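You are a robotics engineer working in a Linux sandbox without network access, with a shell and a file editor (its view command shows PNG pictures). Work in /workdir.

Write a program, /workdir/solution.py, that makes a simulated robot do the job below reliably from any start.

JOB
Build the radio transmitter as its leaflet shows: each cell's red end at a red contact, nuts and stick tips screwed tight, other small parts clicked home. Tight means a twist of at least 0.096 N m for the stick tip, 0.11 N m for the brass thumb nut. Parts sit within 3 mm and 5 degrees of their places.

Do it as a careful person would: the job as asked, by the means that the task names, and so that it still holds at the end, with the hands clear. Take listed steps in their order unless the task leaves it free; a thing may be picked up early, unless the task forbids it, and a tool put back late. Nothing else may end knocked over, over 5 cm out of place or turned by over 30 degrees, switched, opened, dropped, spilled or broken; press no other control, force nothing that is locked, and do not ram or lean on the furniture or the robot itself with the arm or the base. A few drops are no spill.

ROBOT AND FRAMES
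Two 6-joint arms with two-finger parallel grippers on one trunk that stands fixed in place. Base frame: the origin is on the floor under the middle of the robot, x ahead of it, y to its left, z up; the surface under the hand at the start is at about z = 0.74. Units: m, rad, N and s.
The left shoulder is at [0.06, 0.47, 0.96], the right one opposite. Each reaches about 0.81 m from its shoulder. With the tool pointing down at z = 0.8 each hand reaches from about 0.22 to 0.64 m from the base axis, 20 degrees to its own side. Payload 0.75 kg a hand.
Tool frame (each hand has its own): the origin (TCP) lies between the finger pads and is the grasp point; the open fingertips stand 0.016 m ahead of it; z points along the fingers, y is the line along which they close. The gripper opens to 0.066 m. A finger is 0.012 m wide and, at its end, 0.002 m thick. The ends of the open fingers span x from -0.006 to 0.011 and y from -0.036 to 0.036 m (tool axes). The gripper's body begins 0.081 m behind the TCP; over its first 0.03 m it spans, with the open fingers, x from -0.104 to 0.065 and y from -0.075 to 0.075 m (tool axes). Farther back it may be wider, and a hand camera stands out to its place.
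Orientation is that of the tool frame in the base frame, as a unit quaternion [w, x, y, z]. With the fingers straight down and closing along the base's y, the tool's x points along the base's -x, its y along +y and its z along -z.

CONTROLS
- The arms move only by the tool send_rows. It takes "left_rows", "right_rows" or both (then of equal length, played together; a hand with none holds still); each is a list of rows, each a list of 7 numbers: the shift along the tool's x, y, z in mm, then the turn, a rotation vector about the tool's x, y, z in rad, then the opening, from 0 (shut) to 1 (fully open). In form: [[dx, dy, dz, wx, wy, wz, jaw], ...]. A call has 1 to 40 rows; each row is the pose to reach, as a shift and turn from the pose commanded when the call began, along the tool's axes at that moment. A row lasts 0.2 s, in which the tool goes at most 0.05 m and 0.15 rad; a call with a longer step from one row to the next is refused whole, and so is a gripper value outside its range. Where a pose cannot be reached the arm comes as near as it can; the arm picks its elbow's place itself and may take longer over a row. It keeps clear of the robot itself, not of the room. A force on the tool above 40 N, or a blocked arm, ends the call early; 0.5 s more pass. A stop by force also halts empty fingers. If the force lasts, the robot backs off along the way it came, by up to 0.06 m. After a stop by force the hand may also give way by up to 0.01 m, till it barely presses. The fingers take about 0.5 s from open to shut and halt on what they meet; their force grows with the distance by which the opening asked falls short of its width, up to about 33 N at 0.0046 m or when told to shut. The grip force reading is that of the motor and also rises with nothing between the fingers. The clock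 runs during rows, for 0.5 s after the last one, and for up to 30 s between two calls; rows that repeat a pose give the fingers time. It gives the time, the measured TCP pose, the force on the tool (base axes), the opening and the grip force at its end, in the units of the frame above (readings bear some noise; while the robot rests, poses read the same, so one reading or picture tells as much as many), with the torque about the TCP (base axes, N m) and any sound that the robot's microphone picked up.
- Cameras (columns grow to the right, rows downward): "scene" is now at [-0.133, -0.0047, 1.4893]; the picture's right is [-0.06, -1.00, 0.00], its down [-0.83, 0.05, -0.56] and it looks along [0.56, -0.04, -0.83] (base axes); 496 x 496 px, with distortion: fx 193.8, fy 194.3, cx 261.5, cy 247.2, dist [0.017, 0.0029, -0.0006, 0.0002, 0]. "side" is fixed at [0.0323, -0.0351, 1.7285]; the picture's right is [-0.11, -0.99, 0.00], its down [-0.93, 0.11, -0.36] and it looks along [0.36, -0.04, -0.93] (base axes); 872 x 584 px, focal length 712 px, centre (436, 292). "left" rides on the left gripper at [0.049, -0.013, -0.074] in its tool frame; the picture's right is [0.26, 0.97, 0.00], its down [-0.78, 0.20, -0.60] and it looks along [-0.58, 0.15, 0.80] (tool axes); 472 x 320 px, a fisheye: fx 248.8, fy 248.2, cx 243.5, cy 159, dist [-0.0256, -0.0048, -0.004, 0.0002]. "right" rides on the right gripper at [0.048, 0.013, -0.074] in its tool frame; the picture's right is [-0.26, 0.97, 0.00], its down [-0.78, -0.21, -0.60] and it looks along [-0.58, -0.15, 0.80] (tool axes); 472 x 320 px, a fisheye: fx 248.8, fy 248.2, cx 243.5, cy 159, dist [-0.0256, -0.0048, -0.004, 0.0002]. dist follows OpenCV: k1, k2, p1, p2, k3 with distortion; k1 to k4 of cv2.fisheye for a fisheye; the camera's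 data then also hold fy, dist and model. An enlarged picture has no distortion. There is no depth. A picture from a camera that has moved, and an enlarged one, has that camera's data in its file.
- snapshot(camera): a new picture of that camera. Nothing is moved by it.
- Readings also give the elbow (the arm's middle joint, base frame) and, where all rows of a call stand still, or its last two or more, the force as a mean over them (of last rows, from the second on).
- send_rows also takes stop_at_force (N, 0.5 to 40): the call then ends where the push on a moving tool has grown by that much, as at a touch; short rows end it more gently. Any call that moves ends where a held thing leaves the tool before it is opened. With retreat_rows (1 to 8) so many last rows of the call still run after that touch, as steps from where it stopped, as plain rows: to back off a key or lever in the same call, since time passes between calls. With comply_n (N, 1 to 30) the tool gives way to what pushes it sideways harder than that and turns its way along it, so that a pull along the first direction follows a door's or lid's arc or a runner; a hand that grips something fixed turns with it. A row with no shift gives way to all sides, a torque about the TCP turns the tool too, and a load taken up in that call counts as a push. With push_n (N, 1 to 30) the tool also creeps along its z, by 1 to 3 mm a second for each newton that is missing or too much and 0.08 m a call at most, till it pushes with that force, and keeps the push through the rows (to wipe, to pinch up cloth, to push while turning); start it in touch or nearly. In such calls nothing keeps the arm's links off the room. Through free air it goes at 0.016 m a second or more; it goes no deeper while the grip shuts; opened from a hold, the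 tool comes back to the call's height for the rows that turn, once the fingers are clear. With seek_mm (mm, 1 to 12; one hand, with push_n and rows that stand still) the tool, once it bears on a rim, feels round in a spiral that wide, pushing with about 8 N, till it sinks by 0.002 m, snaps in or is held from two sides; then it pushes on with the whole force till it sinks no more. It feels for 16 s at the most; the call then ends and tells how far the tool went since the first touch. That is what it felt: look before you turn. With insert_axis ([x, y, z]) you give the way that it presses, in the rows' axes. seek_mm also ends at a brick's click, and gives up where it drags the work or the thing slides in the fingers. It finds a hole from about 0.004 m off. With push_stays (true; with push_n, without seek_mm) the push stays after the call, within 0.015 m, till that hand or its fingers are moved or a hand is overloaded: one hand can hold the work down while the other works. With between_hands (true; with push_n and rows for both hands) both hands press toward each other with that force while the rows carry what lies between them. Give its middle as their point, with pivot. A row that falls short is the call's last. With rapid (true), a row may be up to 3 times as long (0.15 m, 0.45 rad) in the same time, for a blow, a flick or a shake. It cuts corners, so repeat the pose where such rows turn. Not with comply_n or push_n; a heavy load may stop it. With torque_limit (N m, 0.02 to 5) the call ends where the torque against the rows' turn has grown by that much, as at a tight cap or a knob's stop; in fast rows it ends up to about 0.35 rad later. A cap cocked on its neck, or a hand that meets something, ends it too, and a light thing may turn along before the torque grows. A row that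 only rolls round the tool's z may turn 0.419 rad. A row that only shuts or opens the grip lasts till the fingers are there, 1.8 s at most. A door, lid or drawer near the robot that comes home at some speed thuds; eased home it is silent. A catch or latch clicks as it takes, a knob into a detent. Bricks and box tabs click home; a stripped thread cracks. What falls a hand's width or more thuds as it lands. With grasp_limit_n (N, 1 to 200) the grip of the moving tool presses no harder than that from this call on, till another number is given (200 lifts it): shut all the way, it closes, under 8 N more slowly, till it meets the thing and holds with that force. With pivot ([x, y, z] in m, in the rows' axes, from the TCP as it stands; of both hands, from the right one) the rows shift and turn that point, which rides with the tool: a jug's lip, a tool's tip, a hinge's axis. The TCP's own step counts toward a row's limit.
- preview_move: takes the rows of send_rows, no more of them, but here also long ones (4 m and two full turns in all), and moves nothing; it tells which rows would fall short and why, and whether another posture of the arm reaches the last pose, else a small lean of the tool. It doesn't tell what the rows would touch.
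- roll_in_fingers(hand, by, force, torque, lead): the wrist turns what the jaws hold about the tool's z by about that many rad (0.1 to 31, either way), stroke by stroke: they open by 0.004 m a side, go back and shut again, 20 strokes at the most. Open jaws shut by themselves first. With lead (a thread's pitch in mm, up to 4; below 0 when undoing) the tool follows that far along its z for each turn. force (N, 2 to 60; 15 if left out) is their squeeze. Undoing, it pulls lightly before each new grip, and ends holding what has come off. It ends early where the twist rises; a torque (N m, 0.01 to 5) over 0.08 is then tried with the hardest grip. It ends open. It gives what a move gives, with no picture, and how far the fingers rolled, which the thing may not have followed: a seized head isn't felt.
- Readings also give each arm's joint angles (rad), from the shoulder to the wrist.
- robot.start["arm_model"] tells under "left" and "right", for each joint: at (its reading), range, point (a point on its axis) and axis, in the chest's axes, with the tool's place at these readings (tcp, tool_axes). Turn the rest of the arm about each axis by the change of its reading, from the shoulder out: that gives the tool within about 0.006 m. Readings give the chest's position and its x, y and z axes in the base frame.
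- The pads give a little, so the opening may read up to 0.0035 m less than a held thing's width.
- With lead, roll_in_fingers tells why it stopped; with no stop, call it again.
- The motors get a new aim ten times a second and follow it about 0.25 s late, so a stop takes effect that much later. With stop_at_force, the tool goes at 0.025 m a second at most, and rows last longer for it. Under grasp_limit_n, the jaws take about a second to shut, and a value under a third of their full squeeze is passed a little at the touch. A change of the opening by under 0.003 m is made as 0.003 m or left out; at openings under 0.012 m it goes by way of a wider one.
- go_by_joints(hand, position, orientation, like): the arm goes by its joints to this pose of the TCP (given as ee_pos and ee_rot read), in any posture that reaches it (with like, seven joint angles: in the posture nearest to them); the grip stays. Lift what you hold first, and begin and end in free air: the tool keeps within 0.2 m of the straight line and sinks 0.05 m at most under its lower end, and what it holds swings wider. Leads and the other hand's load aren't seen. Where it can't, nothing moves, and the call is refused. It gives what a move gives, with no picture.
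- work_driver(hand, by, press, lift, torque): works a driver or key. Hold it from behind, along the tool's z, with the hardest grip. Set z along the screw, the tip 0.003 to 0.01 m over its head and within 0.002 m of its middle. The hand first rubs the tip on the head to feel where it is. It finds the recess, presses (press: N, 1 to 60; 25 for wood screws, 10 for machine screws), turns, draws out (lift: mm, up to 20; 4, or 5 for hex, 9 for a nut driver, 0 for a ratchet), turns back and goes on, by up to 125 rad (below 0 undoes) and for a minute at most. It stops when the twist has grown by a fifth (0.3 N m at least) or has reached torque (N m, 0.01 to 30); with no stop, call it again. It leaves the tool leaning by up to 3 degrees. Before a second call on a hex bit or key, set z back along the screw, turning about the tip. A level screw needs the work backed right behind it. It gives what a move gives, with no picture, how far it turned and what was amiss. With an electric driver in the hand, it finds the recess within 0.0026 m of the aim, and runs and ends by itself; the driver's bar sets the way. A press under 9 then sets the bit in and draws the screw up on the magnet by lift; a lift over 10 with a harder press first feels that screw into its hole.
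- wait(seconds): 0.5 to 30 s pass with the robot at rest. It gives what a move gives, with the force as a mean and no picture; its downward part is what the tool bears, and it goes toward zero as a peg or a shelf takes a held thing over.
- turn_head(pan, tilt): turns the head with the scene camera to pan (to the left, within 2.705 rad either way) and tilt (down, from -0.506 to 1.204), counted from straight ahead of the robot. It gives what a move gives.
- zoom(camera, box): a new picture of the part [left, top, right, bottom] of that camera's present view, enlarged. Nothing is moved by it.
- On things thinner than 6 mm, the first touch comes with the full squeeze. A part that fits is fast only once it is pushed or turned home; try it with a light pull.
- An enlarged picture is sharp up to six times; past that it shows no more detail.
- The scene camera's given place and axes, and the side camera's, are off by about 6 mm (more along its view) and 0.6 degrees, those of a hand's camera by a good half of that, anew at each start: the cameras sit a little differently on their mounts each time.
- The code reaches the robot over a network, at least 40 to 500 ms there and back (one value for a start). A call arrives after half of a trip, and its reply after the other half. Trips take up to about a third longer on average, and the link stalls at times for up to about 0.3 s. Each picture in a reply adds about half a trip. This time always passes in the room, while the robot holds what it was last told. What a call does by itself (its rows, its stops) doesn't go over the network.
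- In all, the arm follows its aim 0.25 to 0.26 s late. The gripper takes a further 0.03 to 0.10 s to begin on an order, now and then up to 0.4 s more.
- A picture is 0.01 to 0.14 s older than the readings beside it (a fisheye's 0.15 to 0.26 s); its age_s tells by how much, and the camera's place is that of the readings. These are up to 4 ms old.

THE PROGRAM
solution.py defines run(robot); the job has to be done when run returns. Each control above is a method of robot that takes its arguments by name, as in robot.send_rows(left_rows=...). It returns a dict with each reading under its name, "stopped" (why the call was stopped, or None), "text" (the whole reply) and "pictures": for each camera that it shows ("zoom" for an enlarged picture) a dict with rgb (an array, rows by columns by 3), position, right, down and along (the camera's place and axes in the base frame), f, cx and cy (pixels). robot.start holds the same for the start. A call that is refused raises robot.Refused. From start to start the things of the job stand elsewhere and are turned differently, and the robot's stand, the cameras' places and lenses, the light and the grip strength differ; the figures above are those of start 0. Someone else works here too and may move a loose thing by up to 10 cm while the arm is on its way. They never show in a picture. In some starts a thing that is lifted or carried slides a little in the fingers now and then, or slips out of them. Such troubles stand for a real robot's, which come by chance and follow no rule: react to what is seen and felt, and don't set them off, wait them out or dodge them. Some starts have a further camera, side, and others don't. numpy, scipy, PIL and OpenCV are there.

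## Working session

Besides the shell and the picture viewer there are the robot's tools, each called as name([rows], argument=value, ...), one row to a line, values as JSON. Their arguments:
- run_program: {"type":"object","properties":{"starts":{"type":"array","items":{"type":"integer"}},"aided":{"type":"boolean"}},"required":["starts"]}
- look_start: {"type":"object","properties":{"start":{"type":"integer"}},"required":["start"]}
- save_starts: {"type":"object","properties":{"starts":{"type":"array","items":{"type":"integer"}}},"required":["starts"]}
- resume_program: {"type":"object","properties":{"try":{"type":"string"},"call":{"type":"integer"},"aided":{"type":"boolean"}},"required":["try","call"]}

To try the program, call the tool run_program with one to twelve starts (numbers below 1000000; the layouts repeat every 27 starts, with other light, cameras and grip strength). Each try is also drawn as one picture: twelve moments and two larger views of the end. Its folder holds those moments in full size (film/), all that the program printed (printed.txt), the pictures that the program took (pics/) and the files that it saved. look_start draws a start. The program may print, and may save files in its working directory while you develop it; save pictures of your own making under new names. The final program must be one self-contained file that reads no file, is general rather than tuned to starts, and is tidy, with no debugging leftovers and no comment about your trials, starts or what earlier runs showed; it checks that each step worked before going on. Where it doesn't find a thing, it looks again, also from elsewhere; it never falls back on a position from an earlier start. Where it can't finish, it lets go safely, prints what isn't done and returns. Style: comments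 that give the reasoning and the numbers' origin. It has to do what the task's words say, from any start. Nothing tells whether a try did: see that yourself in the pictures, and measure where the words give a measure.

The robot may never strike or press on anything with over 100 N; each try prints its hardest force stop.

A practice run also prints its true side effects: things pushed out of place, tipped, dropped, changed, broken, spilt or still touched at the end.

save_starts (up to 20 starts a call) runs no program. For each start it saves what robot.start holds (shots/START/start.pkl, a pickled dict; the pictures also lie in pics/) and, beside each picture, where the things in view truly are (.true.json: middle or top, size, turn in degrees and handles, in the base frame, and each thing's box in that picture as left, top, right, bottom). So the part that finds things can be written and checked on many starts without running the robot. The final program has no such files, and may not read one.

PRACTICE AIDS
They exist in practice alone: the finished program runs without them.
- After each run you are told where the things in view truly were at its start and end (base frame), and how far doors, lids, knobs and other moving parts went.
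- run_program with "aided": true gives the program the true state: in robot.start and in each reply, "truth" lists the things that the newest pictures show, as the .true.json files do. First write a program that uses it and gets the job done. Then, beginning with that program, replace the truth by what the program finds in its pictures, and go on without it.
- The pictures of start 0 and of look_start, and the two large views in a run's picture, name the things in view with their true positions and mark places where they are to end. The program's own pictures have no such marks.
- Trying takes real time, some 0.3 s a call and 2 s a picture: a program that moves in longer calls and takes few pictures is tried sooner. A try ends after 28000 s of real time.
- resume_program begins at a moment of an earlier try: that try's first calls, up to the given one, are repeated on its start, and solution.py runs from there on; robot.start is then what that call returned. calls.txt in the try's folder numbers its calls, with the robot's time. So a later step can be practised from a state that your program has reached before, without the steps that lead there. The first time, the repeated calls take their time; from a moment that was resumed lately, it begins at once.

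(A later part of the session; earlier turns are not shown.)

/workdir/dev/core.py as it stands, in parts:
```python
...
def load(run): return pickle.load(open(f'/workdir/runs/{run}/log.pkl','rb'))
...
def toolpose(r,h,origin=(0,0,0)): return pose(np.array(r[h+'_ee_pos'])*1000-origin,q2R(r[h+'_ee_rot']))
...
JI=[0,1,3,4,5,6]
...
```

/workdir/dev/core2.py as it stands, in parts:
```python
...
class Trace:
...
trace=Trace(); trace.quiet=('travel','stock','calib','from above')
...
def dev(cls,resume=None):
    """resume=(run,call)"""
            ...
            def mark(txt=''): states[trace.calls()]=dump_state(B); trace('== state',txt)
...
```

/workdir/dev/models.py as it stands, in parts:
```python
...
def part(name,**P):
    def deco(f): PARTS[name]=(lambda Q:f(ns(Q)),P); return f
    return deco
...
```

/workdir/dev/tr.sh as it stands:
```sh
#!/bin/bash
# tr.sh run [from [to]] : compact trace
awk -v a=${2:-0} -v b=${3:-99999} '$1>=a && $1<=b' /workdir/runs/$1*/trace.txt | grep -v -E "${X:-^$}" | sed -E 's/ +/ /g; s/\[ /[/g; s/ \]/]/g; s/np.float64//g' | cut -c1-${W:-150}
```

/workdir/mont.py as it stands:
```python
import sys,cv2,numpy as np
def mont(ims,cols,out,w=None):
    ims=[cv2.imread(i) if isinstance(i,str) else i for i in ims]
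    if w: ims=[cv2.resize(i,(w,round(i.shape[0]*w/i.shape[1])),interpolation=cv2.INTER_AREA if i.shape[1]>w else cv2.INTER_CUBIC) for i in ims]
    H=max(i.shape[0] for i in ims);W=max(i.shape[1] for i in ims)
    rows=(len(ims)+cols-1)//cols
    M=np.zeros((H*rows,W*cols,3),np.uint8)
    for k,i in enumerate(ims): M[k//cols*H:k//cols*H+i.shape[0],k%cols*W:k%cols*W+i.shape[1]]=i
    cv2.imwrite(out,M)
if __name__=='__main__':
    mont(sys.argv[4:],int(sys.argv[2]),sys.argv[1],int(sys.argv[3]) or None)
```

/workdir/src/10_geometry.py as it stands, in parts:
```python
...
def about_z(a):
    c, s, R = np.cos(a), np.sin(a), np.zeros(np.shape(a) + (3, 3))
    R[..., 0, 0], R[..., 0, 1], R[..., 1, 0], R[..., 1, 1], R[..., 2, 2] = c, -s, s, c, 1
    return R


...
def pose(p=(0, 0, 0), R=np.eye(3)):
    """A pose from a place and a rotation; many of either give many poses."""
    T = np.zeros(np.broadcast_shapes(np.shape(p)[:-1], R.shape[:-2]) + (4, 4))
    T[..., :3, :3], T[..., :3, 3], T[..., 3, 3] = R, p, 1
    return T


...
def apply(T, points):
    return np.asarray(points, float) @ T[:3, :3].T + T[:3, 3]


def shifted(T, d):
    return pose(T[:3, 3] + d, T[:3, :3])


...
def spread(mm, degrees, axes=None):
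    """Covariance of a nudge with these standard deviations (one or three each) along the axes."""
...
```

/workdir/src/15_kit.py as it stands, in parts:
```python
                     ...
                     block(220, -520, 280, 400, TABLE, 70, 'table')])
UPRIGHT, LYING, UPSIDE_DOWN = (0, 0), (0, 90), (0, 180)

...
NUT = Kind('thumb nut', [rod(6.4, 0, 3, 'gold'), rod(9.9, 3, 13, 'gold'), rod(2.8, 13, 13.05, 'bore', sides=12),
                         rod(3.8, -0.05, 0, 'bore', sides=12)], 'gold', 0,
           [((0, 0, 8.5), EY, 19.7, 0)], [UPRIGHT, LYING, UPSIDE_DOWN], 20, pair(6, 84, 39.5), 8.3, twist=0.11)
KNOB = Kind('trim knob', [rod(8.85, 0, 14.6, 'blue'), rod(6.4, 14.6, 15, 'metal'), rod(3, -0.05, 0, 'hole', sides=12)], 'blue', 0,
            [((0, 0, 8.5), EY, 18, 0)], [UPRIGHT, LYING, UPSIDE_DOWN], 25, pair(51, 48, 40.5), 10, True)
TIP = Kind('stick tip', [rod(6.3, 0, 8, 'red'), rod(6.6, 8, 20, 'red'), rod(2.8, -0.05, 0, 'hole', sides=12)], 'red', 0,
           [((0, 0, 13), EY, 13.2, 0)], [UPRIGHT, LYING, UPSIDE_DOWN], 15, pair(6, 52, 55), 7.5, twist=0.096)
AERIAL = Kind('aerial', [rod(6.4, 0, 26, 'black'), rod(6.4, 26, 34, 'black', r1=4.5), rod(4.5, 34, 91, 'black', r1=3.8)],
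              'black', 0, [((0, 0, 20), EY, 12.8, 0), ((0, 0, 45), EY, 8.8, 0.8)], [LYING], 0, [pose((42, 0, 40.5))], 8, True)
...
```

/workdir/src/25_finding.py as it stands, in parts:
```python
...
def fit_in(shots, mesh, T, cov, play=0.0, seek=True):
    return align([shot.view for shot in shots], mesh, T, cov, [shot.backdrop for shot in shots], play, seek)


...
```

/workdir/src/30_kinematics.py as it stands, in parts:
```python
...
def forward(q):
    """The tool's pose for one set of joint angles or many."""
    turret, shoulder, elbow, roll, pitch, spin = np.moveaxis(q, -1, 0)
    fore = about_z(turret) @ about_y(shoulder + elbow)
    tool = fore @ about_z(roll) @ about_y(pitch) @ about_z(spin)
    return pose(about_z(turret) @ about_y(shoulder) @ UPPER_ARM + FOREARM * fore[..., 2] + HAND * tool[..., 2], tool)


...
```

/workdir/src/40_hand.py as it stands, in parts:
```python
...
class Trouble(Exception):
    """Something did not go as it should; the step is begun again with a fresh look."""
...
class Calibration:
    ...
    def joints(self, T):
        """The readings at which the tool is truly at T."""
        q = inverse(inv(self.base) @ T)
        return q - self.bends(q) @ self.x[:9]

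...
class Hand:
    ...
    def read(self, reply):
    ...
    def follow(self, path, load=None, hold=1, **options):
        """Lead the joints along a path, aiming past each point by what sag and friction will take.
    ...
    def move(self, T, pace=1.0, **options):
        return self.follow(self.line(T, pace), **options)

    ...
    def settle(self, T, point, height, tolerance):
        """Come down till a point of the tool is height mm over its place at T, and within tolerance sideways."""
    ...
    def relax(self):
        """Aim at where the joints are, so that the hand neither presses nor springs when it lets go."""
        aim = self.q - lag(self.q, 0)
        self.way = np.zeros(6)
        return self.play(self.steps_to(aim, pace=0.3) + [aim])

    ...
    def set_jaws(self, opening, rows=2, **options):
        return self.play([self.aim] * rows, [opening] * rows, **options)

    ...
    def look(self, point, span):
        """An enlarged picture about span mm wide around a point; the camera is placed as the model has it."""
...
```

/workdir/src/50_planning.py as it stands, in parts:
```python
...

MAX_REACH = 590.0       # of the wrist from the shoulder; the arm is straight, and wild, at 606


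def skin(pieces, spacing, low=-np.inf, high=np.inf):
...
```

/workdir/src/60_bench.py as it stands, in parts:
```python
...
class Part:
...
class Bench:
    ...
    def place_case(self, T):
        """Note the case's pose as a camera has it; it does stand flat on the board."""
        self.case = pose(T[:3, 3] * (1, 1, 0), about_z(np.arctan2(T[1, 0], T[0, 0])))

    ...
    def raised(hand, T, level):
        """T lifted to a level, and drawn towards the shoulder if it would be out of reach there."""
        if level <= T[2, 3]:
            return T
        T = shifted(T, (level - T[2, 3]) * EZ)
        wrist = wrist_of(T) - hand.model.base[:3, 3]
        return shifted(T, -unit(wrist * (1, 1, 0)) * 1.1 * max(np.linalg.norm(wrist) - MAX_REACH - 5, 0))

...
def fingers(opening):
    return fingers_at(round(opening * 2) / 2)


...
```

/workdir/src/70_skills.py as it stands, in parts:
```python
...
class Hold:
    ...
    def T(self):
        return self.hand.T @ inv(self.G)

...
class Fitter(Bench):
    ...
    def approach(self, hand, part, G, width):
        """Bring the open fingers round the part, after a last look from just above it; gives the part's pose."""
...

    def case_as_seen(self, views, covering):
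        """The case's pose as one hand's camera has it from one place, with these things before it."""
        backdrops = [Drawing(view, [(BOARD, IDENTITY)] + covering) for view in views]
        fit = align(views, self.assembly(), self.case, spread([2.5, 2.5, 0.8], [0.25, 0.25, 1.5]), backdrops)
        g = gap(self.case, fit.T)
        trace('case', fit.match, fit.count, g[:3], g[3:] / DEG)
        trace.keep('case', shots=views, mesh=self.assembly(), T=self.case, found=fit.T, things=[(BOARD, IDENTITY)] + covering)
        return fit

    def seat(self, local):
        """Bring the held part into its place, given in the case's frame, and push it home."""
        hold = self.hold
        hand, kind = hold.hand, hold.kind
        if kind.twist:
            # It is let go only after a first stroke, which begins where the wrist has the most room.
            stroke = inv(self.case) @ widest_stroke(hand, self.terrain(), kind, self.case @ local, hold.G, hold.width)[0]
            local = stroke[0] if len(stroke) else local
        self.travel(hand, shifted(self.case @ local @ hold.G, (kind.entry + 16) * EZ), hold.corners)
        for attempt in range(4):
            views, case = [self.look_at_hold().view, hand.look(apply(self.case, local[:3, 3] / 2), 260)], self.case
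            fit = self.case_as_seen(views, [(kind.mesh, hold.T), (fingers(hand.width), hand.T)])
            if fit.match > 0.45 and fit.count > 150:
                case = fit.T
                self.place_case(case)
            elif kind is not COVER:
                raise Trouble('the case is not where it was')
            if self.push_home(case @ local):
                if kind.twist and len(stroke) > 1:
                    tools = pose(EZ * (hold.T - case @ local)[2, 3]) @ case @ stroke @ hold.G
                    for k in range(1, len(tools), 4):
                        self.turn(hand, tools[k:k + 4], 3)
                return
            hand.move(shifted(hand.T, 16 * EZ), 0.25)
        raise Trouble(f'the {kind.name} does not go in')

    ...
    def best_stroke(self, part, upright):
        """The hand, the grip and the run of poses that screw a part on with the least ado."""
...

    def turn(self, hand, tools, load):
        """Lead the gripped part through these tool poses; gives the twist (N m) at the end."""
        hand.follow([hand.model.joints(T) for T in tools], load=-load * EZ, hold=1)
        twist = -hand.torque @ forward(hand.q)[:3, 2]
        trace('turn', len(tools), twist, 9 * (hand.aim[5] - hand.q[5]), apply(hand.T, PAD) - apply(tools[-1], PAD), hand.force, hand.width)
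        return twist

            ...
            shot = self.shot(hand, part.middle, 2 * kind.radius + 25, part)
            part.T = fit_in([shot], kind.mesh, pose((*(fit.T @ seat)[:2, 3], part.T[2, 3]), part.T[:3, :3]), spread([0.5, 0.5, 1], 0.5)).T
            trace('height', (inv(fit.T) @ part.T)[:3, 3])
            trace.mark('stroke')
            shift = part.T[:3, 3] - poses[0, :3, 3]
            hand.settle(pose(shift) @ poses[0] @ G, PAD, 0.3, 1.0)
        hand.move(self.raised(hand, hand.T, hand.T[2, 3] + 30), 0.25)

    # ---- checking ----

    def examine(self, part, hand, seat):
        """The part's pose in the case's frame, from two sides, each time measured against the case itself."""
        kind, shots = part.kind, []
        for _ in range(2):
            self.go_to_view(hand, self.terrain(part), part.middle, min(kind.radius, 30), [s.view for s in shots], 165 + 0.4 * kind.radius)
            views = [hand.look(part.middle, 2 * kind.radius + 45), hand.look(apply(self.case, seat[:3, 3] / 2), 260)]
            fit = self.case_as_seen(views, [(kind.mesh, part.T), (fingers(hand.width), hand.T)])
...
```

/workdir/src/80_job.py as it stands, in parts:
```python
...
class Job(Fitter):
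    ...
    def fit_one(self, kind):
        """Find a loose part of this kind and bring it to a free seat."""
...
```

```bash
cd /workdir && python3 - <<'E'
p='src/70_skills.py'; s=open(p).read()
a=s.index("    def turn(self, hand, tools, load):"); b=s.index("    # ---- checking ----")
s=s[:a]+'''    def turn(self, hand, start, G, angles, load=0.0):
        """Lead a gripped part clockwise to these angles from its pose start; gives the twist (N m) at the end.

        Only the last joint turns freely enough to tell the twist; its own friction is about 0.025 N m.
        """
        tools = start @ pose(R=about_z(-np.array(angles))) @ G
        hand.follow([hand.model.joints(T) for T in tools], load=-load * EZ, hold=1)
        twist = (-hand.torque @ forward(hand.q)[:3, 2] - 0.025) / -G[2, 2]
        trace('turn', angles[-1] / DEG, twist, 9 * (hand.aim[5] - hand.q[5]), apply(hand.T, PAD) - apply(tools[-1], PAD), hand.force[2], hand.width)
        return twist

    def follow_case(self, hand, part, seat):
        """Look at the case past the fingers; gives how far it has turned clockwise since it was last seen."""
        fit = self.case_as_seen([hand.look(apply(self.case, seat[:3, 3] / 2), 260)],
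                                [(part.kind.mesh, part.T), (fingers(hand.width), hand.T)], 3)
        if fit.match < 0.45:
            raise Trouble('the case is not where it was')
        before = self.case
        self.place_case(fit.T)
        part.T = pose((*apply(fit.T, seat[:3, 3])[:2], part.T[2, 3]), part.T[:3, :3])
        return -gap(before, self.case)[5]

    def screw(self, part, seat):
        """Turn a part that stands on its thread, stroke by stroke, till it is tight."""
        kind, width = part.kind, part.kind.pinches[0][2]
        hand, G, poses = self.best_stroke(part, pose(part.T[:3, 3]))
        span, part.T = (len(poses) - 1) * NOTCH, poses[0]
        self.approach(hand, part, G, width)
        opening, left, twists = hand.opening, part.T[2, 3] - seat[2, 3], []
        for stroke in range(int(20 * np.pi / span)):
            hand.set_jaws(0, 3)
            if abs(hand.width + 1.1 - width) > 2.5:
                raise Trouble(f'the fingers do not hold the {kind.name} as they should')
            start, angle, tight = part.T, 0.0, False
            while angle < span - 0.01 and not tight:
                # The case stands loose and turns along once the part is tight, so the end is neared in small steps.
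                step = min(4 * NOTCH if left > 0.7 and max(twists[-1:], default=0) < 0.07 else NOTCH / 2, span - angle)
                twists.append(self.turn(hand, start, G, np.arange(angle + step, angle + 0.01, -NOTCH)[::-1]))
                angle, left = angle + step, left - PITCH * step / (2 * np.pi)
                if min(twists[-2:]) > 0.07 or twists[-1] > kind.twist:
                    rest = self.follow_case(hand, part, seat)
                    trace('  along', rest / DEG, left)
                    tight = min(twists[-6:]) > 0.07 and len(twists) > 5
            hand.relax()
            hand.set_jaws(opening, 3)
            if tight:
                hand.move(self.raised(hand, hand.T, hand.T[2, 3] + 30), 0.25)
                return
            back = start @ pose(6 * EZ, about_z(-np.arange(span, -0.01, -NOTCH))) @ G
            hand.follow([hand.model.joints(T) for T in back], hold=3)
            self.follow_case(hand, part, seat)
            shot = self.shot(hand, part.middle, 2 * kind.radius + 25, part)
            part.T = pose(fit_in([shot], kind.mesh, part.T, spread([0.5, 0.5, 1], 0.5)).T[:3, 3], start[:3, :3])
            left = (left + part.T[2, 3] - seat[2, 3]) / 2
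            trace('height', (inv(self.case) @ part.T)[:3, 3], left)
            trace.mark('stroke')
            hand.settle(part.T @ G, PAD, 0.3, 1.0)
        raise Trouble(f'the {kind.name} does not get tight')

'''+s[b:]
s=s.replace('''    def case_as_seen(self, views, covering):''','''    def case_as_seen(self, views, covering, degrees=1.5):''').replace("[0.25, 0.25, 1.5]), backdrops)","[0.25, 0.25, degrees]), backdrops)")
s=s.replace('''                    tools = pose(EZ * (hold.T - case @ local)[2, 3]) @ case @ stroke @ hold.G
                    for k in range(1, len(tools), 4):
                        self.turn(hand, tools[k:k + 4], 3)
''','''                    start = shifted(case @ local, EZ * (hold.T - case @ local)[2, 3])
                    self.turn(hand, start, hold.G, NOTCH * np.arange(1, len(stroke)), 3)
''')
open(p,'w').write(s)
p='src/50_planning.py'; s=open(p).read()
s=s.replace("""the arm is straight, and wild, at 606
""","""the arm is straight, and wild, at 606
NOTCH = 7.5 * DEG       # a stroke of screwing is planned and sent in steps of this size
""")
open(p,'w').write(s)
p='src/15_kit.py'; s=open(p).read()
s=s.replace("UPRIGHT, LYING, UPSIDE_DOWN =","PITCH = 0.8         # of the threads\nUPRIGHT, LYING, UPSIDE_DOWN =")
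open(p,'w').write(s)
E
grep "== state" runs/036_start1/trace.txt | tail -3
cat > solution.py <<'E'
exec(open('/workdir/dev/core2.py').read())
@dev(Job,resume=('036_start1',932))
def run(B):
    seat=NUT.seats[1]; part=B.loose[-1]; hand=B.hands[1]
    B.screw(part,seat); local=B.examine(part,hand,seat); B.loose.remove(part); B.fitted.append(Part(NUT,local))
    B.fit_one(KNOB)
    B.fit_one(TIP)
    p=B.fitted.pop(); part=Part(TIP,B.case@p.T); B.loose.append(part); seat=min(TIP.seats,key=lambda s:abs(s[1,3]-p.T[1,3])); trace.mark('tip on')
    B.screw(part,seat); local=B.examine(part,hand,seat); B.loose.remove(part); B.fitted.append(Part(TIP,local))
    B.fit_one(AERIAL)
    trace.mark('end')
E
```

```text
 932 == state stroke
 963 == state stroke
 969 == state end
```

resume_program(try="036_start1", call=932)

```text
start 1: the program ran to its end; ended at 2191 s after 471 calls; force stops 0; side effects: none; picture: runs/037_start1/film.png
truly, at the start (base frame, m): stick unit middle [0.595, -0.07, 0.776], turned -98.0 degrees; stick unit middle [0.592, -0.288, 0.776], turned -64.0 degrees; transmitter cover middle [0.51, 0.185, 0.773], turned 0.0 degrees; lithium cell middle [0.286, 0.205, 0.757], turned 4.0 degrees; stick tip middle [0.32, -0.17, 0.758], turned -90.0 degrees; trim knob middle [0.594, -0.137, 0.756], turned -74.0 degrees; brass thumb nut middle [0.34, -0.299, 0.754], turned -76.0 degrees; lithium cell middle [0.331, 0.087, 0.757], turned -3.0 degrees; stick tip middle [0.431, -0.189, 0.755], turned 29.0 degrees; trim knob middle [0.571, -0.22, 0.756], turned -157.0 degrees; brass thumb nut middle [0.475, -0.287, 0.754], turned -162.0 degrees; display module middle [0.357, -0.219, 0.757], turned 34.0 degrees; radio module middle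 [0.513, -0.147, 0.76], turned 124.0 degrees; transmitter aerial middle [0.435, -0.275, 0.794], turned -90.0 degrees; folded club t-shirt middle [0.43, -0.468, 0.771], turned -89.0 degrees; folded club t-shirt middle [0.438, -0.463, 0.75], turned -91.0 degrees
truly, at the end (base frame, m): stick unit middle [0.479, -0.081, 0.782], turned -5.0 degrees; stick unit middle [0.488, 0.023, 0.782], turned -4.0 degrees; transmitter cover middle [0.478, -0.029, 0.779], turned -94.0 degrees; stick tip middle [0.479, -0.081, 0.814], turned 166.0 degrees; trim knob middle [0.594, -0.137, 0.756], turned -74.0 degrees; brass thumb nut middle [0.477, -0.113, 0.794], turned 127.0 degrees; stick tip middle [0.43, -0.188, 0.754], turned 119.0 degrees; trim knob middle [0.525, -0.081, 0.797], turned -137.0 degrees; brass thumb nut middle [0.475, -0.287, 0.754], turned -162.0 degrees; display module middle [0.465, -0.028, 0.774], turned -94.0 degrees; radio module middle [0.519, -0.032, 0.776], turned 85.0 degrees; transmitter aerial middle [0.519, -0.032, 0.835], turned -144.0 degrees; transmitter case middle [0.477, -0.029, 0.773], turned -94.0 degrees; grey project board middle [0.455, -0.02, 0.75], turned -90.0 degrees; dusting brush middle [0.34, 0.465, 0.783], turned -90.0 degrees; alcohol bottle middle [0.445, 0.47, 0.788], turned -90.0 degrees
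calls 1403 real 340 s
```

```bash
cd /workdir && X="== state|settled| turn | sink " W=130 dev/tr.sh 037; echo; grep " turn " runs/037_start1/trace.txt | awk '{printf "%s:%d/%s ", $1,$3,$4}' | cut -c1-3000
```

```text
 932 stroke 0.82 right [-0.13 0. -0.99] 26
 938 last look thumb nut 0.67 156 0.85 [0.49 -0.03 0.06] [-0.44 0.04 -0.15]
 992 case 0.79 377 [0.23 -0.03 0.3] [0.03 -0.01 0.15]
 993 height [6.37 -84.18 39.6] 0.19
1010 case 0.69 290 [0.26 -3.96 0.41] [0.03 -0.02 -0.32]
1010 along 0.32 0.16
1012 case 0.64 262 [0.11 -0.27 0.32] [-0.01 -0.02 0.]
1012 along -0.00 0.15
1014 case 0.78 407 [0.15 4.2 0.19] [0.02 -0.04 -0.03]
1014 along 0.03 0.14
1016 case 0.75 388 [-0.01 0.07 0.13] [-0.02 -0.03 -0.28]
1016 along 0.28 0.14
1018 case 0.74 390 [0.05 0.12 0.09] [0.01 -0.05 0.04]
1018 along -0.04 0.13
1027 case 0.74 1400 [-0.63 -0.26 0.22] [-0.03 -0.06 0.21]
1034 case 0.73 1144 [0.11 0.81 0.27] [0.27 -0.11 0.05]
1034 examined thumb nut [0.74, 0.73] 317 [0.37 -0.24 -0.16] [-0.41 0.96 0.]
1041 overview case 0.90 [0.36 0.74 0.05 0. -0. -0.]
1041 options [(2.58, 'right', [109.0, -117.0, 7.0], 48, 0), (0.64, 'right', [109.0, -117.0, 7.0], -48, 0), (2.09, 'right', [85.0, 
1048 measure trim knob 2 1.52 0.56 [86.54 -200.13 7.67] [-0. 0.01 1.]
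1048 grip 0.66 right [79.28 -198.25 17.45] [0.37 -0.1 -0.92] 18
1052 last look trim knob 0.74 176 0.17 [0.74 -0.55 0.05] [-2.45 -1.63 -0.35]
1057 gripped 16.80 18
1060 in hand trim knob 0.76 0.78 148 [0.52 -0.19 0.1] [0.05 0.49 0.01]
1060 release 0.15 True [44.78 -56.5 40.5] [0. 0. 1.] [0.39 0.05 -0.92]
1064 in hand trim knob 0.79 0.79 146 [0.01 -0.05 -0.17] [-0.01 0.25 0.]
1065 case 0.80 618 [0.3 0.5 0.51] [0.23 0.03 -0.07]
1085 push 8 [0.38 -0.4 1.78] [-0.02 -0.03 -0.15] [5.33 4.96 4.61] 16.80
1086 push 11 [0.25 -0.29 1.14] [0.05 0.03 0.07] [2.25 1.94 11.09] 16.40
1087 >> heard: snap
1087 push 14 [0.92 -0.38 -0.19] [0.08 0.17 -0.08] [-3.36 -3.43 16.81] 16.40
1095 case 0.82 966 [-0.33 -0.57 0.25] [0.13 0.15 -0.11]
1100 case 0.89 956 [-0.18 0.81 0.69] [0.08 0.11 -0.09]
1100 examined trim knob [0.76, 0.78] 392 [0. 0.28 0.36] [0.15 0.48 -0.]
1106 overview case 0.90 [0.11 0.64 0.06 -0. -0. -0.]
1106 options [(1.47, 'right', [-165.0, -150.0, 10.0], 52, 0), (0.58, 'right', [-165.0, -150.0, 10.0], -52, 0), (4.81, 'right', [-5
1113 measure stick tip 2 1.88 1.03 [-164.62 -150.04 10.01] [-0.01 -0.01 1.]
1113 grip 0.56 right [-161.1 -145.04 22.78] [-0.14 -0.2 -0.97] 13.20
1117 last look stick tip 0.60 77 0.53 [0.45 -0.07 -0.02] [1.3 -1.74 0.06]
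1122 gripped 11.70 13.20
1125 in hand stick tip 0.55 0.47 60 [-0.06 0.04 0.03] [-0.02 -2.43 0.]
1125 release 0.22 True [-0.54 -58.78 55.] [0. 0. 1.] [0.21 -0.01 -0.98]
1129 in hand stick tip 0.49 0.50 57 [-0.15 -0.02 -0.04] [-0.1 -0.81 -0.]
1130 case 0.78 942 [-0.05 0.1 0.57] [0.1 -0.05 -0.08]
1148 case 0.74 1400 [0.04 -0.25 -0.] [0.12 0.02 -0.13]
1153 case 0.68 1400 [-0.51 0.53 0.36] [0.17 -0.27 0.02]
1153 examined stick tip [0.72, 0.75] 226 [-0.3 -0.65 2.57] [-0.95 0.7 0.]
1153 stroke 0.75 right [-0.38 0. -0.92] 24
1159 last look stick tip 0.81 113 0.90 [0.28 -0.65 0.11] [-1.13 -0.1 -0.28]
1174 case 0.80 700 [-0.27 -0.26 0.21] [0.08 0.06 -0.06]
1175 height [6.04 -52.73 57.32] 2.31
1197 case 0.82 700 [-0.03 -0.22 0.07] [0.01 0.02 -0.03]
1198 height [6.17 -52.54 57.05] 1.99
1221 case 0.85 700 [-0.14 0.12 0.] [0.06 0.04 -0.07]
1222 height [6.15 -52.43 56.62] 1.61
1238 case 0.81 700 [-0.34 -0.1 0.01] [0.01 0.05 -0.16]
1239 height [6.01 -52.6 56.3] 1.26
1255 case 0.79 700 [-0.05 -0.09 0.17] [0.08 0.06 -0.12]
1256 height [5.98 -52.77 55.93] 0.91
1285 case 0.82 700 [-1. -0.32 0.2] [-0.03 -0.21 -0.7]
1285 along 0.70 0.55
1287 case 0.81 700 [0.08 -0.12 0.03] [-0. -0.15 -0.09]
1287 along 0.09 0.54
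1289 case 0.81 579 [-0.65 0.4 0.42] [-0.03 -0.15 -0.22]
1289 along 0.22 0.53
1291 case 0.78 583 [-0.07 -0.03 0.49] [-0.04 -0.14 -0.18]
1291 along 0.18 0.52
1296 case 0.82 700 [0.36 -0.95 0.14] [0.03 0.09 0.14]
1297 height [6.34 -52.51 55.67] 0.60
1310 case 0.78 700 [-0.08 -0.08 0.2] [0.07 0.05 -0.16]
1310 along 0.16 0.59
1319 case 0.68 1400 [-1.03 0.06 0.62] [0.18 -0.19 -0.4]
1324 case 0.62 1400 [0.42 0.1 0.16] [0.28 -0.07 -0.02]
1324 examined stick tip [0.76, 0.78] 219 [0.09 -0.44 0.59] [-1.35 0.21 -0.]
1331 overview case 0.91 [0.36 0.04 0.06 0. -0. -0.]
1331 options [(1.07, 'right', [-50.0, -255.0, 45.0], 0, 0)]
1342 measure aerial 2 1.00 1.00 [-49.1 -255.51 44.06] [0. 0. 1.]
1346 measure aerial 3 1.07 1.07 [-49.36 -255.46 44.31] [0. 0. 1.]
1346 grip 1.45 right [-49.15 -257.33 32.44] [-0.05 0.38 -0.92] 12.80
1352 last look aerial 0.67 175 0.49 [-0.11 0.26 0.04] [-0.32 0.12 0.01]
1357 gripped 11.30 12.80
1360 in hand aerial 0.70 0.74 125 [-0.35 0.08 -1.15] [-0.05 0.73 -0.01]
1360 release 0.19 True [34.34 -11.75 40.5] [0. 0. 1.] [0.27 0.28 -0.92]
1365 in hand aerial 0.74 0.74 126 [-0.22 0.02 -0.14] [0.07 0.2 -0.01]
1366 case 0.84 1306 [0.22 -0.16 0.24] [0.2 -0.15 -0.06]
1384 push 8 [-0.97 -0.68 2.02] [0.07 -0.01 0.15] [6.51 6.08 4.36] 11.30
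1385 push 11 [-0.76 -0.45 1.39] [0.1 -0.05 0.17] [-0.59 -0.68 13.64] 11.30
1386 >> heard: snap
1386 push 14 [-0.5 -0.18 0.23] [-0.05 0.13 0.1] [-2.99 -3.14 17.6] 11.30
1395 case 0.84 1400 [-0.63 -0.53 0.75] [0.21 0.05 0.13]
1403 case 0.79 1284 [-0.07 0.97 0.49] [0.14 -0.21 -0.12]
1403 examined aerial [0.78, 0.78] 370 [-0.12 -0.04 0.09] [-0.09 0.15 -0.]

945:30/0.00 946:33/0.00 947:37/-0.00 948:41/-0.02 949:45/-0.01 950:48/-0.01 951:52/0.04 952:56/0.02 953:60/0.02 954:63/0.02 955:67/0.05 956:71/-0.02 957:75/-0.02 958:78/-0.01 959:82/-0.04 960:86/-0.02 961:90/-0.03 962:93/-0.03 963:97/-0.03 964:101/-0.01 965:105/-0.03 966:108/-0.01 967:112/-0.03 968:116/-0.03 969:120/-0.02 970:123/-0.03 971:127/-0.04 972:131/-0.04 973:135/-0.03 974:138/0.01 975:142/-0.06 976:146/0.00 977:150/-0.05 978:153/-0.02 979:157/-0.00 980:161/-0.04 981:165/-0.03 982:168/-0.01 983:172/-0.03 984:176/0.01 985:180/0.04 986:183/0.01 987:187/0.02 1006:3/0.02 1007:7/0.03 1008:11/0.09 1009:15/0.10 1011:18/0.13 1013:22/0.15 1015:26/0.17 1017:30/0.17 1139:75/-0.07 1164:30/-0.03 1165:60/-0.10 1166:90/-0.11 1167:120/-0.09 1168:150/-0.04 1169:172/-0.06 1187:30/0.01 1188:60/-0.03 1189:90/-0.07 1190:120/-0.11 1191:150/-0.04 1192:172/0.00 1211:30/-0.04 1212:60/-0.10 1213:90/-0.06 1214:120/-0.08 1215:150/-0.05 1216:172/0.02 1228:30/-0.03 1229:60/-0.05 1230:90/-0.06 1231:120/-0.07 1232:150/-0.00 1233:172/-0.02 1245:30/-0.06 1246:60/-0.05 1247:90/-0.10 1248:120/-0.04 1249:150/-0.09 1250:172/-0.08 1270:30/-0.01 1271:60/-0.04 1272:90/-0.08 1273:120/-0.09 1274:123/-0.07 1275:127/-0.08 1276:131/-0.03 1277:135/0.01 1278:138/0.01 1279:142/0.03 1280:146/0.01 1281:150/0.07 1282:153/0.05 1283:157/0.09 1284:161/0.08 1286:165/0.13 1288:168/0.16 1290:172/0.15 1309:3/0.13 
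```

```bash
cd /workdir && grep " turn " runs/037_start1/trace.txt | awk '($1>=1164 && $1<=1192) || $1>=1270 || ($1>=1006 && $1<=1017)' | sed -E 's/ +/ /g; s/\[ /[/g; s/ \]/]/g' | cut -c1-80; cat > /tmp/r.py <<'E'
exec(open('/workdir/dev/core2.py').read())
L=pickle.load(open('/workdir/runs/037_start1/log.pkl','rb'))['log']
for c in list(range(1163,1171))+list(range(1270,1274)):
    l=L[c-933]; r=l['r']
    if 'right_ft_torque' not in r: continue
    T=toolpose(r,'right'); print(c,l['name'],np.array(r['right_joint angles'])[JI],'tq tool',T[:3,:3].T@r['right_ft_torque'],'F tool',T[:3,:3].T@r['right_contact_force'])
print(L[1164-933]['r']['text'])
E
python3 /tmp/r.py
```

```text
1006 turn 3.75 0.02 0.16 [-0.52 -0.15 -1.26] -1.50 18.30
1007 turn 7.50 0.03 0.10 [-1.91 -0.63 -0.69] -4.50 18.30
1008 turn 11.25 0.09 0.15 [0.08 -0.06 -0.39] -3.40 18.30
1009 turn 15.00 0.10 0.16 [-0.1 -0.14 -1.28] -1.20 18.30
1011 turn 18.75 0.13 0.23 [0.29 -0.18 -1.37] -1.30 18.30
1013 turn 22.50 0.15 0.23 [0.28 -0.15 -1.34] 0.10 18.30
1015 turn 26.25 0.17 0.19 [0.02 -0.07 -1.14] -0.90 18.30
1017 turn 30.00 0.17 0.26 [0.22 -0.07 -1.2] -0.40 18.30
1164 turn 30.00 -0.03 0.07 [-0.28 0.31 0.3] -1.00 11.70
1165 turn 60.00 -0.10 0.04 [-0.77 0.63 0.48] 0.20 11.70
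1166 turn 90.00 -0.11 0.01 [-1.03 1.45 0.51] -1.20 11.70
1167 turn 120.00 -0.09 0.04 [-0.9 1.76 0.7] 1.50 11.70
1168 turn 150.00 -0.04 -0.03 [-1.02 1.9 0.46] 0.20 11.70
1169 turn 172.50 -0.06 0.03 [-1.29 1.72 0.56] -0.30 11.70
1187 turn 30.00 0.01 0.04 [-0.28 0.59 0.33] -1.20 11.70
1188 turn 60.00 -0.03 0.06 [-0.46 0.96 0.67] -0.70 11.70
1189 turn 90.00 -0.07 0.03 [-0.31 1.35 0.55] -0.30 11.70
1190 turn 120.00 -0.11 0.06 [-0.2 1.07 0.41] -1.50 11.70
1191 turn 150.00 -0.04 0.02 [-0.1 1.26 0.17] -0.10 11.70
1192 turn 172.50 0.00 0.10 [-0.12 1.26 0.04] 1.20 11.70
1270 turn 30.00 -0.01 0.05 [-1.07 0.44 -0.41] -1.60 12.10
1271 turn 60.00 -0.04 0.05 [-1.13 0.64 -0.56] -0.50 12.10
1272 turn 90.00 -0.08 -0.00 [-0.79 0.84 -0.5] 0.50 12.10
1273 turn 120.00 -0.09 0.04 [-0.81 0.73 -0.72] 0.60 12.10
1274 turn 123.75 -0.07 -0.00 [-0.96 0.62 -0.57] 0.90 12.10
1275 turn 127.50 -0.08 -0.02 [-0.79 0.82 -0.44] 0.80 12.10
1276 turn 131.25 -0.03 0.01 [-0.97 0.36 -0.59] -0.10 12.10
1277 turn 135.00 0.01 0.01 [-1. 0.55 -0.56] 0.00 12.10
1278 turn 138.75 0.01 0.03 [-1.52 0.75 -0.43] -0.40 12.10
1279 turn 142.50 0.03 0.00 [-2.28 0.45 -0.7] 0.10 12.10
1280 turn 146.25 0.01 0.04 [-2.29 0.79 -0.66] -0.50 11.70
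1281 turn 150.00 0.07 0.09 [-1.86 1.17 -0.24] 0.70 11.70
1282 turn 153.75 0.05 0.08 [-1.94 0.99 -0.5] -0.10 11.70
1283 turn 157.50 0.09 0.08 [-1.97 1.05 -0.36] 1.00 11.70
1284 turn 161.25 0.08 0.09 [-2.08 1.13 -0.48] 1.00 11.70
1286 turn 165.00 0.13 0.12 [-2. 1.09 -0.49] 0.70 11.70
1288 turn 168.75 0.16 0.16 [-2.25 1.31 -0.72] 1.00 11.70
1290 turn 172.50 0.15 0.16 [-2.65 1.29 -0.66] -0.30 11.70
1309 turn 3.75 0.13 0.15 [-0.7 0.34 -0.97] -1.30 12.10
1163 send_rows [ 0.64  0.97  0.82  0.34  1.37 -1.71] tq tool [ 0.08 -0.03  0.  ] F tool [-0.36  5.84 -1.59]
1164 send_rows [ 0.65  0.8   1.15  0.34  1.01 -1.27] tq tool [-0.04  0.01  0.  ] F tool [-2.1  -3.09  2.01]
1165 send_rows [ 0.71  0.69  1.35  0.2   0.74 -0.66] tq tool [-0.15  0.11  0.06] F tool [-4.68 -1.96  1.83]
1166 send_rows [ 0.79  0.68  1.38 -0.13  0.68  0.14] tq tool [-0.11 -0.14  0.08] F tool [ 3.79 -0.1  -0.33]
1167 send_rows [ 0.86  0.73  1.29 -0.39  0.84  0.87] tq tool [-0.21  0.01  0.05] F tool [ 2.51 -1.39 -2.76]
1168 send_rows [ 0.9   0.85  1.04 -0.46  1.14  1.4 ] tq tool [-0.18  0.13  0.02] F tool [ 0.66 -3.87 -0.47]
1169 send_rows [ 0.91  1.    0.75 -0.44  1.43  1.7 ] tq tool [-0.25 -0.02  0.03] F tool [-0.03 -5.04  0.34]
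1170 send_rows [ 0.91  1.    0.75 -0.44  1.43  1.7 ] tq tool [-0.21  0.1   0.03] F tool [0.84 2.95 0.05]
1270 send_rows [ 0.66  0.79  1.17  0.34  1.   -1.27] tq tool [-0.09 -0.05 -0.02] F tool [-2.64 -7.08  3.09]
1271 send_rows [ 0.71  0.7   1.34  0.19  0.75 -0.66] tq tool [-0.15  0.06  0.01] F tool [-3.73 -1.58  2.12]
1272 send_rows [ 0.79  0.68  1.39 -0.13  0.67  0.15] tq tool [-0.17 -0.11  0.05] F tool [ 3.29 -0.43 -1.95]
1273 send_rows [ 0.86  0.73  1.29 -0.39  0.83  0.87] tq tool [-0.23  0.    0.06] F tool [ 2.49 -2.58 -1.7 ]
time_s: 1818.8
left_ee_pos: [0.3339, 0.4404, 1.0055]
left_ee_rot: [-0.009, 0.001, 1.0, 0.001]
left_contact_force: [0.1, 0.1, 0.4]
left_ft_torque: [0.0, -0.03, 0.0]
left_gripper_width: 0.0659
left_finger_force: 0.1
left_joint angles: [0.108, -0.244, 0.0, 2.018, 0.0, 1.388, 0.105]
left_elbow: [0.0451, 0.4722, 1.2652]
right_ee_pos: [0.4819, -0.0765, 0.8294]
right_ee_rot: [-0.131, 0.761, -0.624, -0.117]
right_contact_force: [2.6, 3.2, -1.0]
right_ft_torque: [-0.02, 0.04, 0.01]
right_gripper_width: 0.0117
right_finger_force: 32.9
right_joint angles: [0.653, 0.796, 0.0, 1.154, 0.34, 1.012, -1.271]
right_elbow: [0.2629, -0.315, 1.127]
right joints allow a turn about the tool's z of: [4.189, -1.745]
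chest position: [-0.0, 0.0002, 0.96]
chest axes: [[1.0, 0.0, 0.0], [0.0, 1.0, 0.0], [0.0, 0.0, 1.0]]
head pan, tilt: [0.002, 0.951]
```

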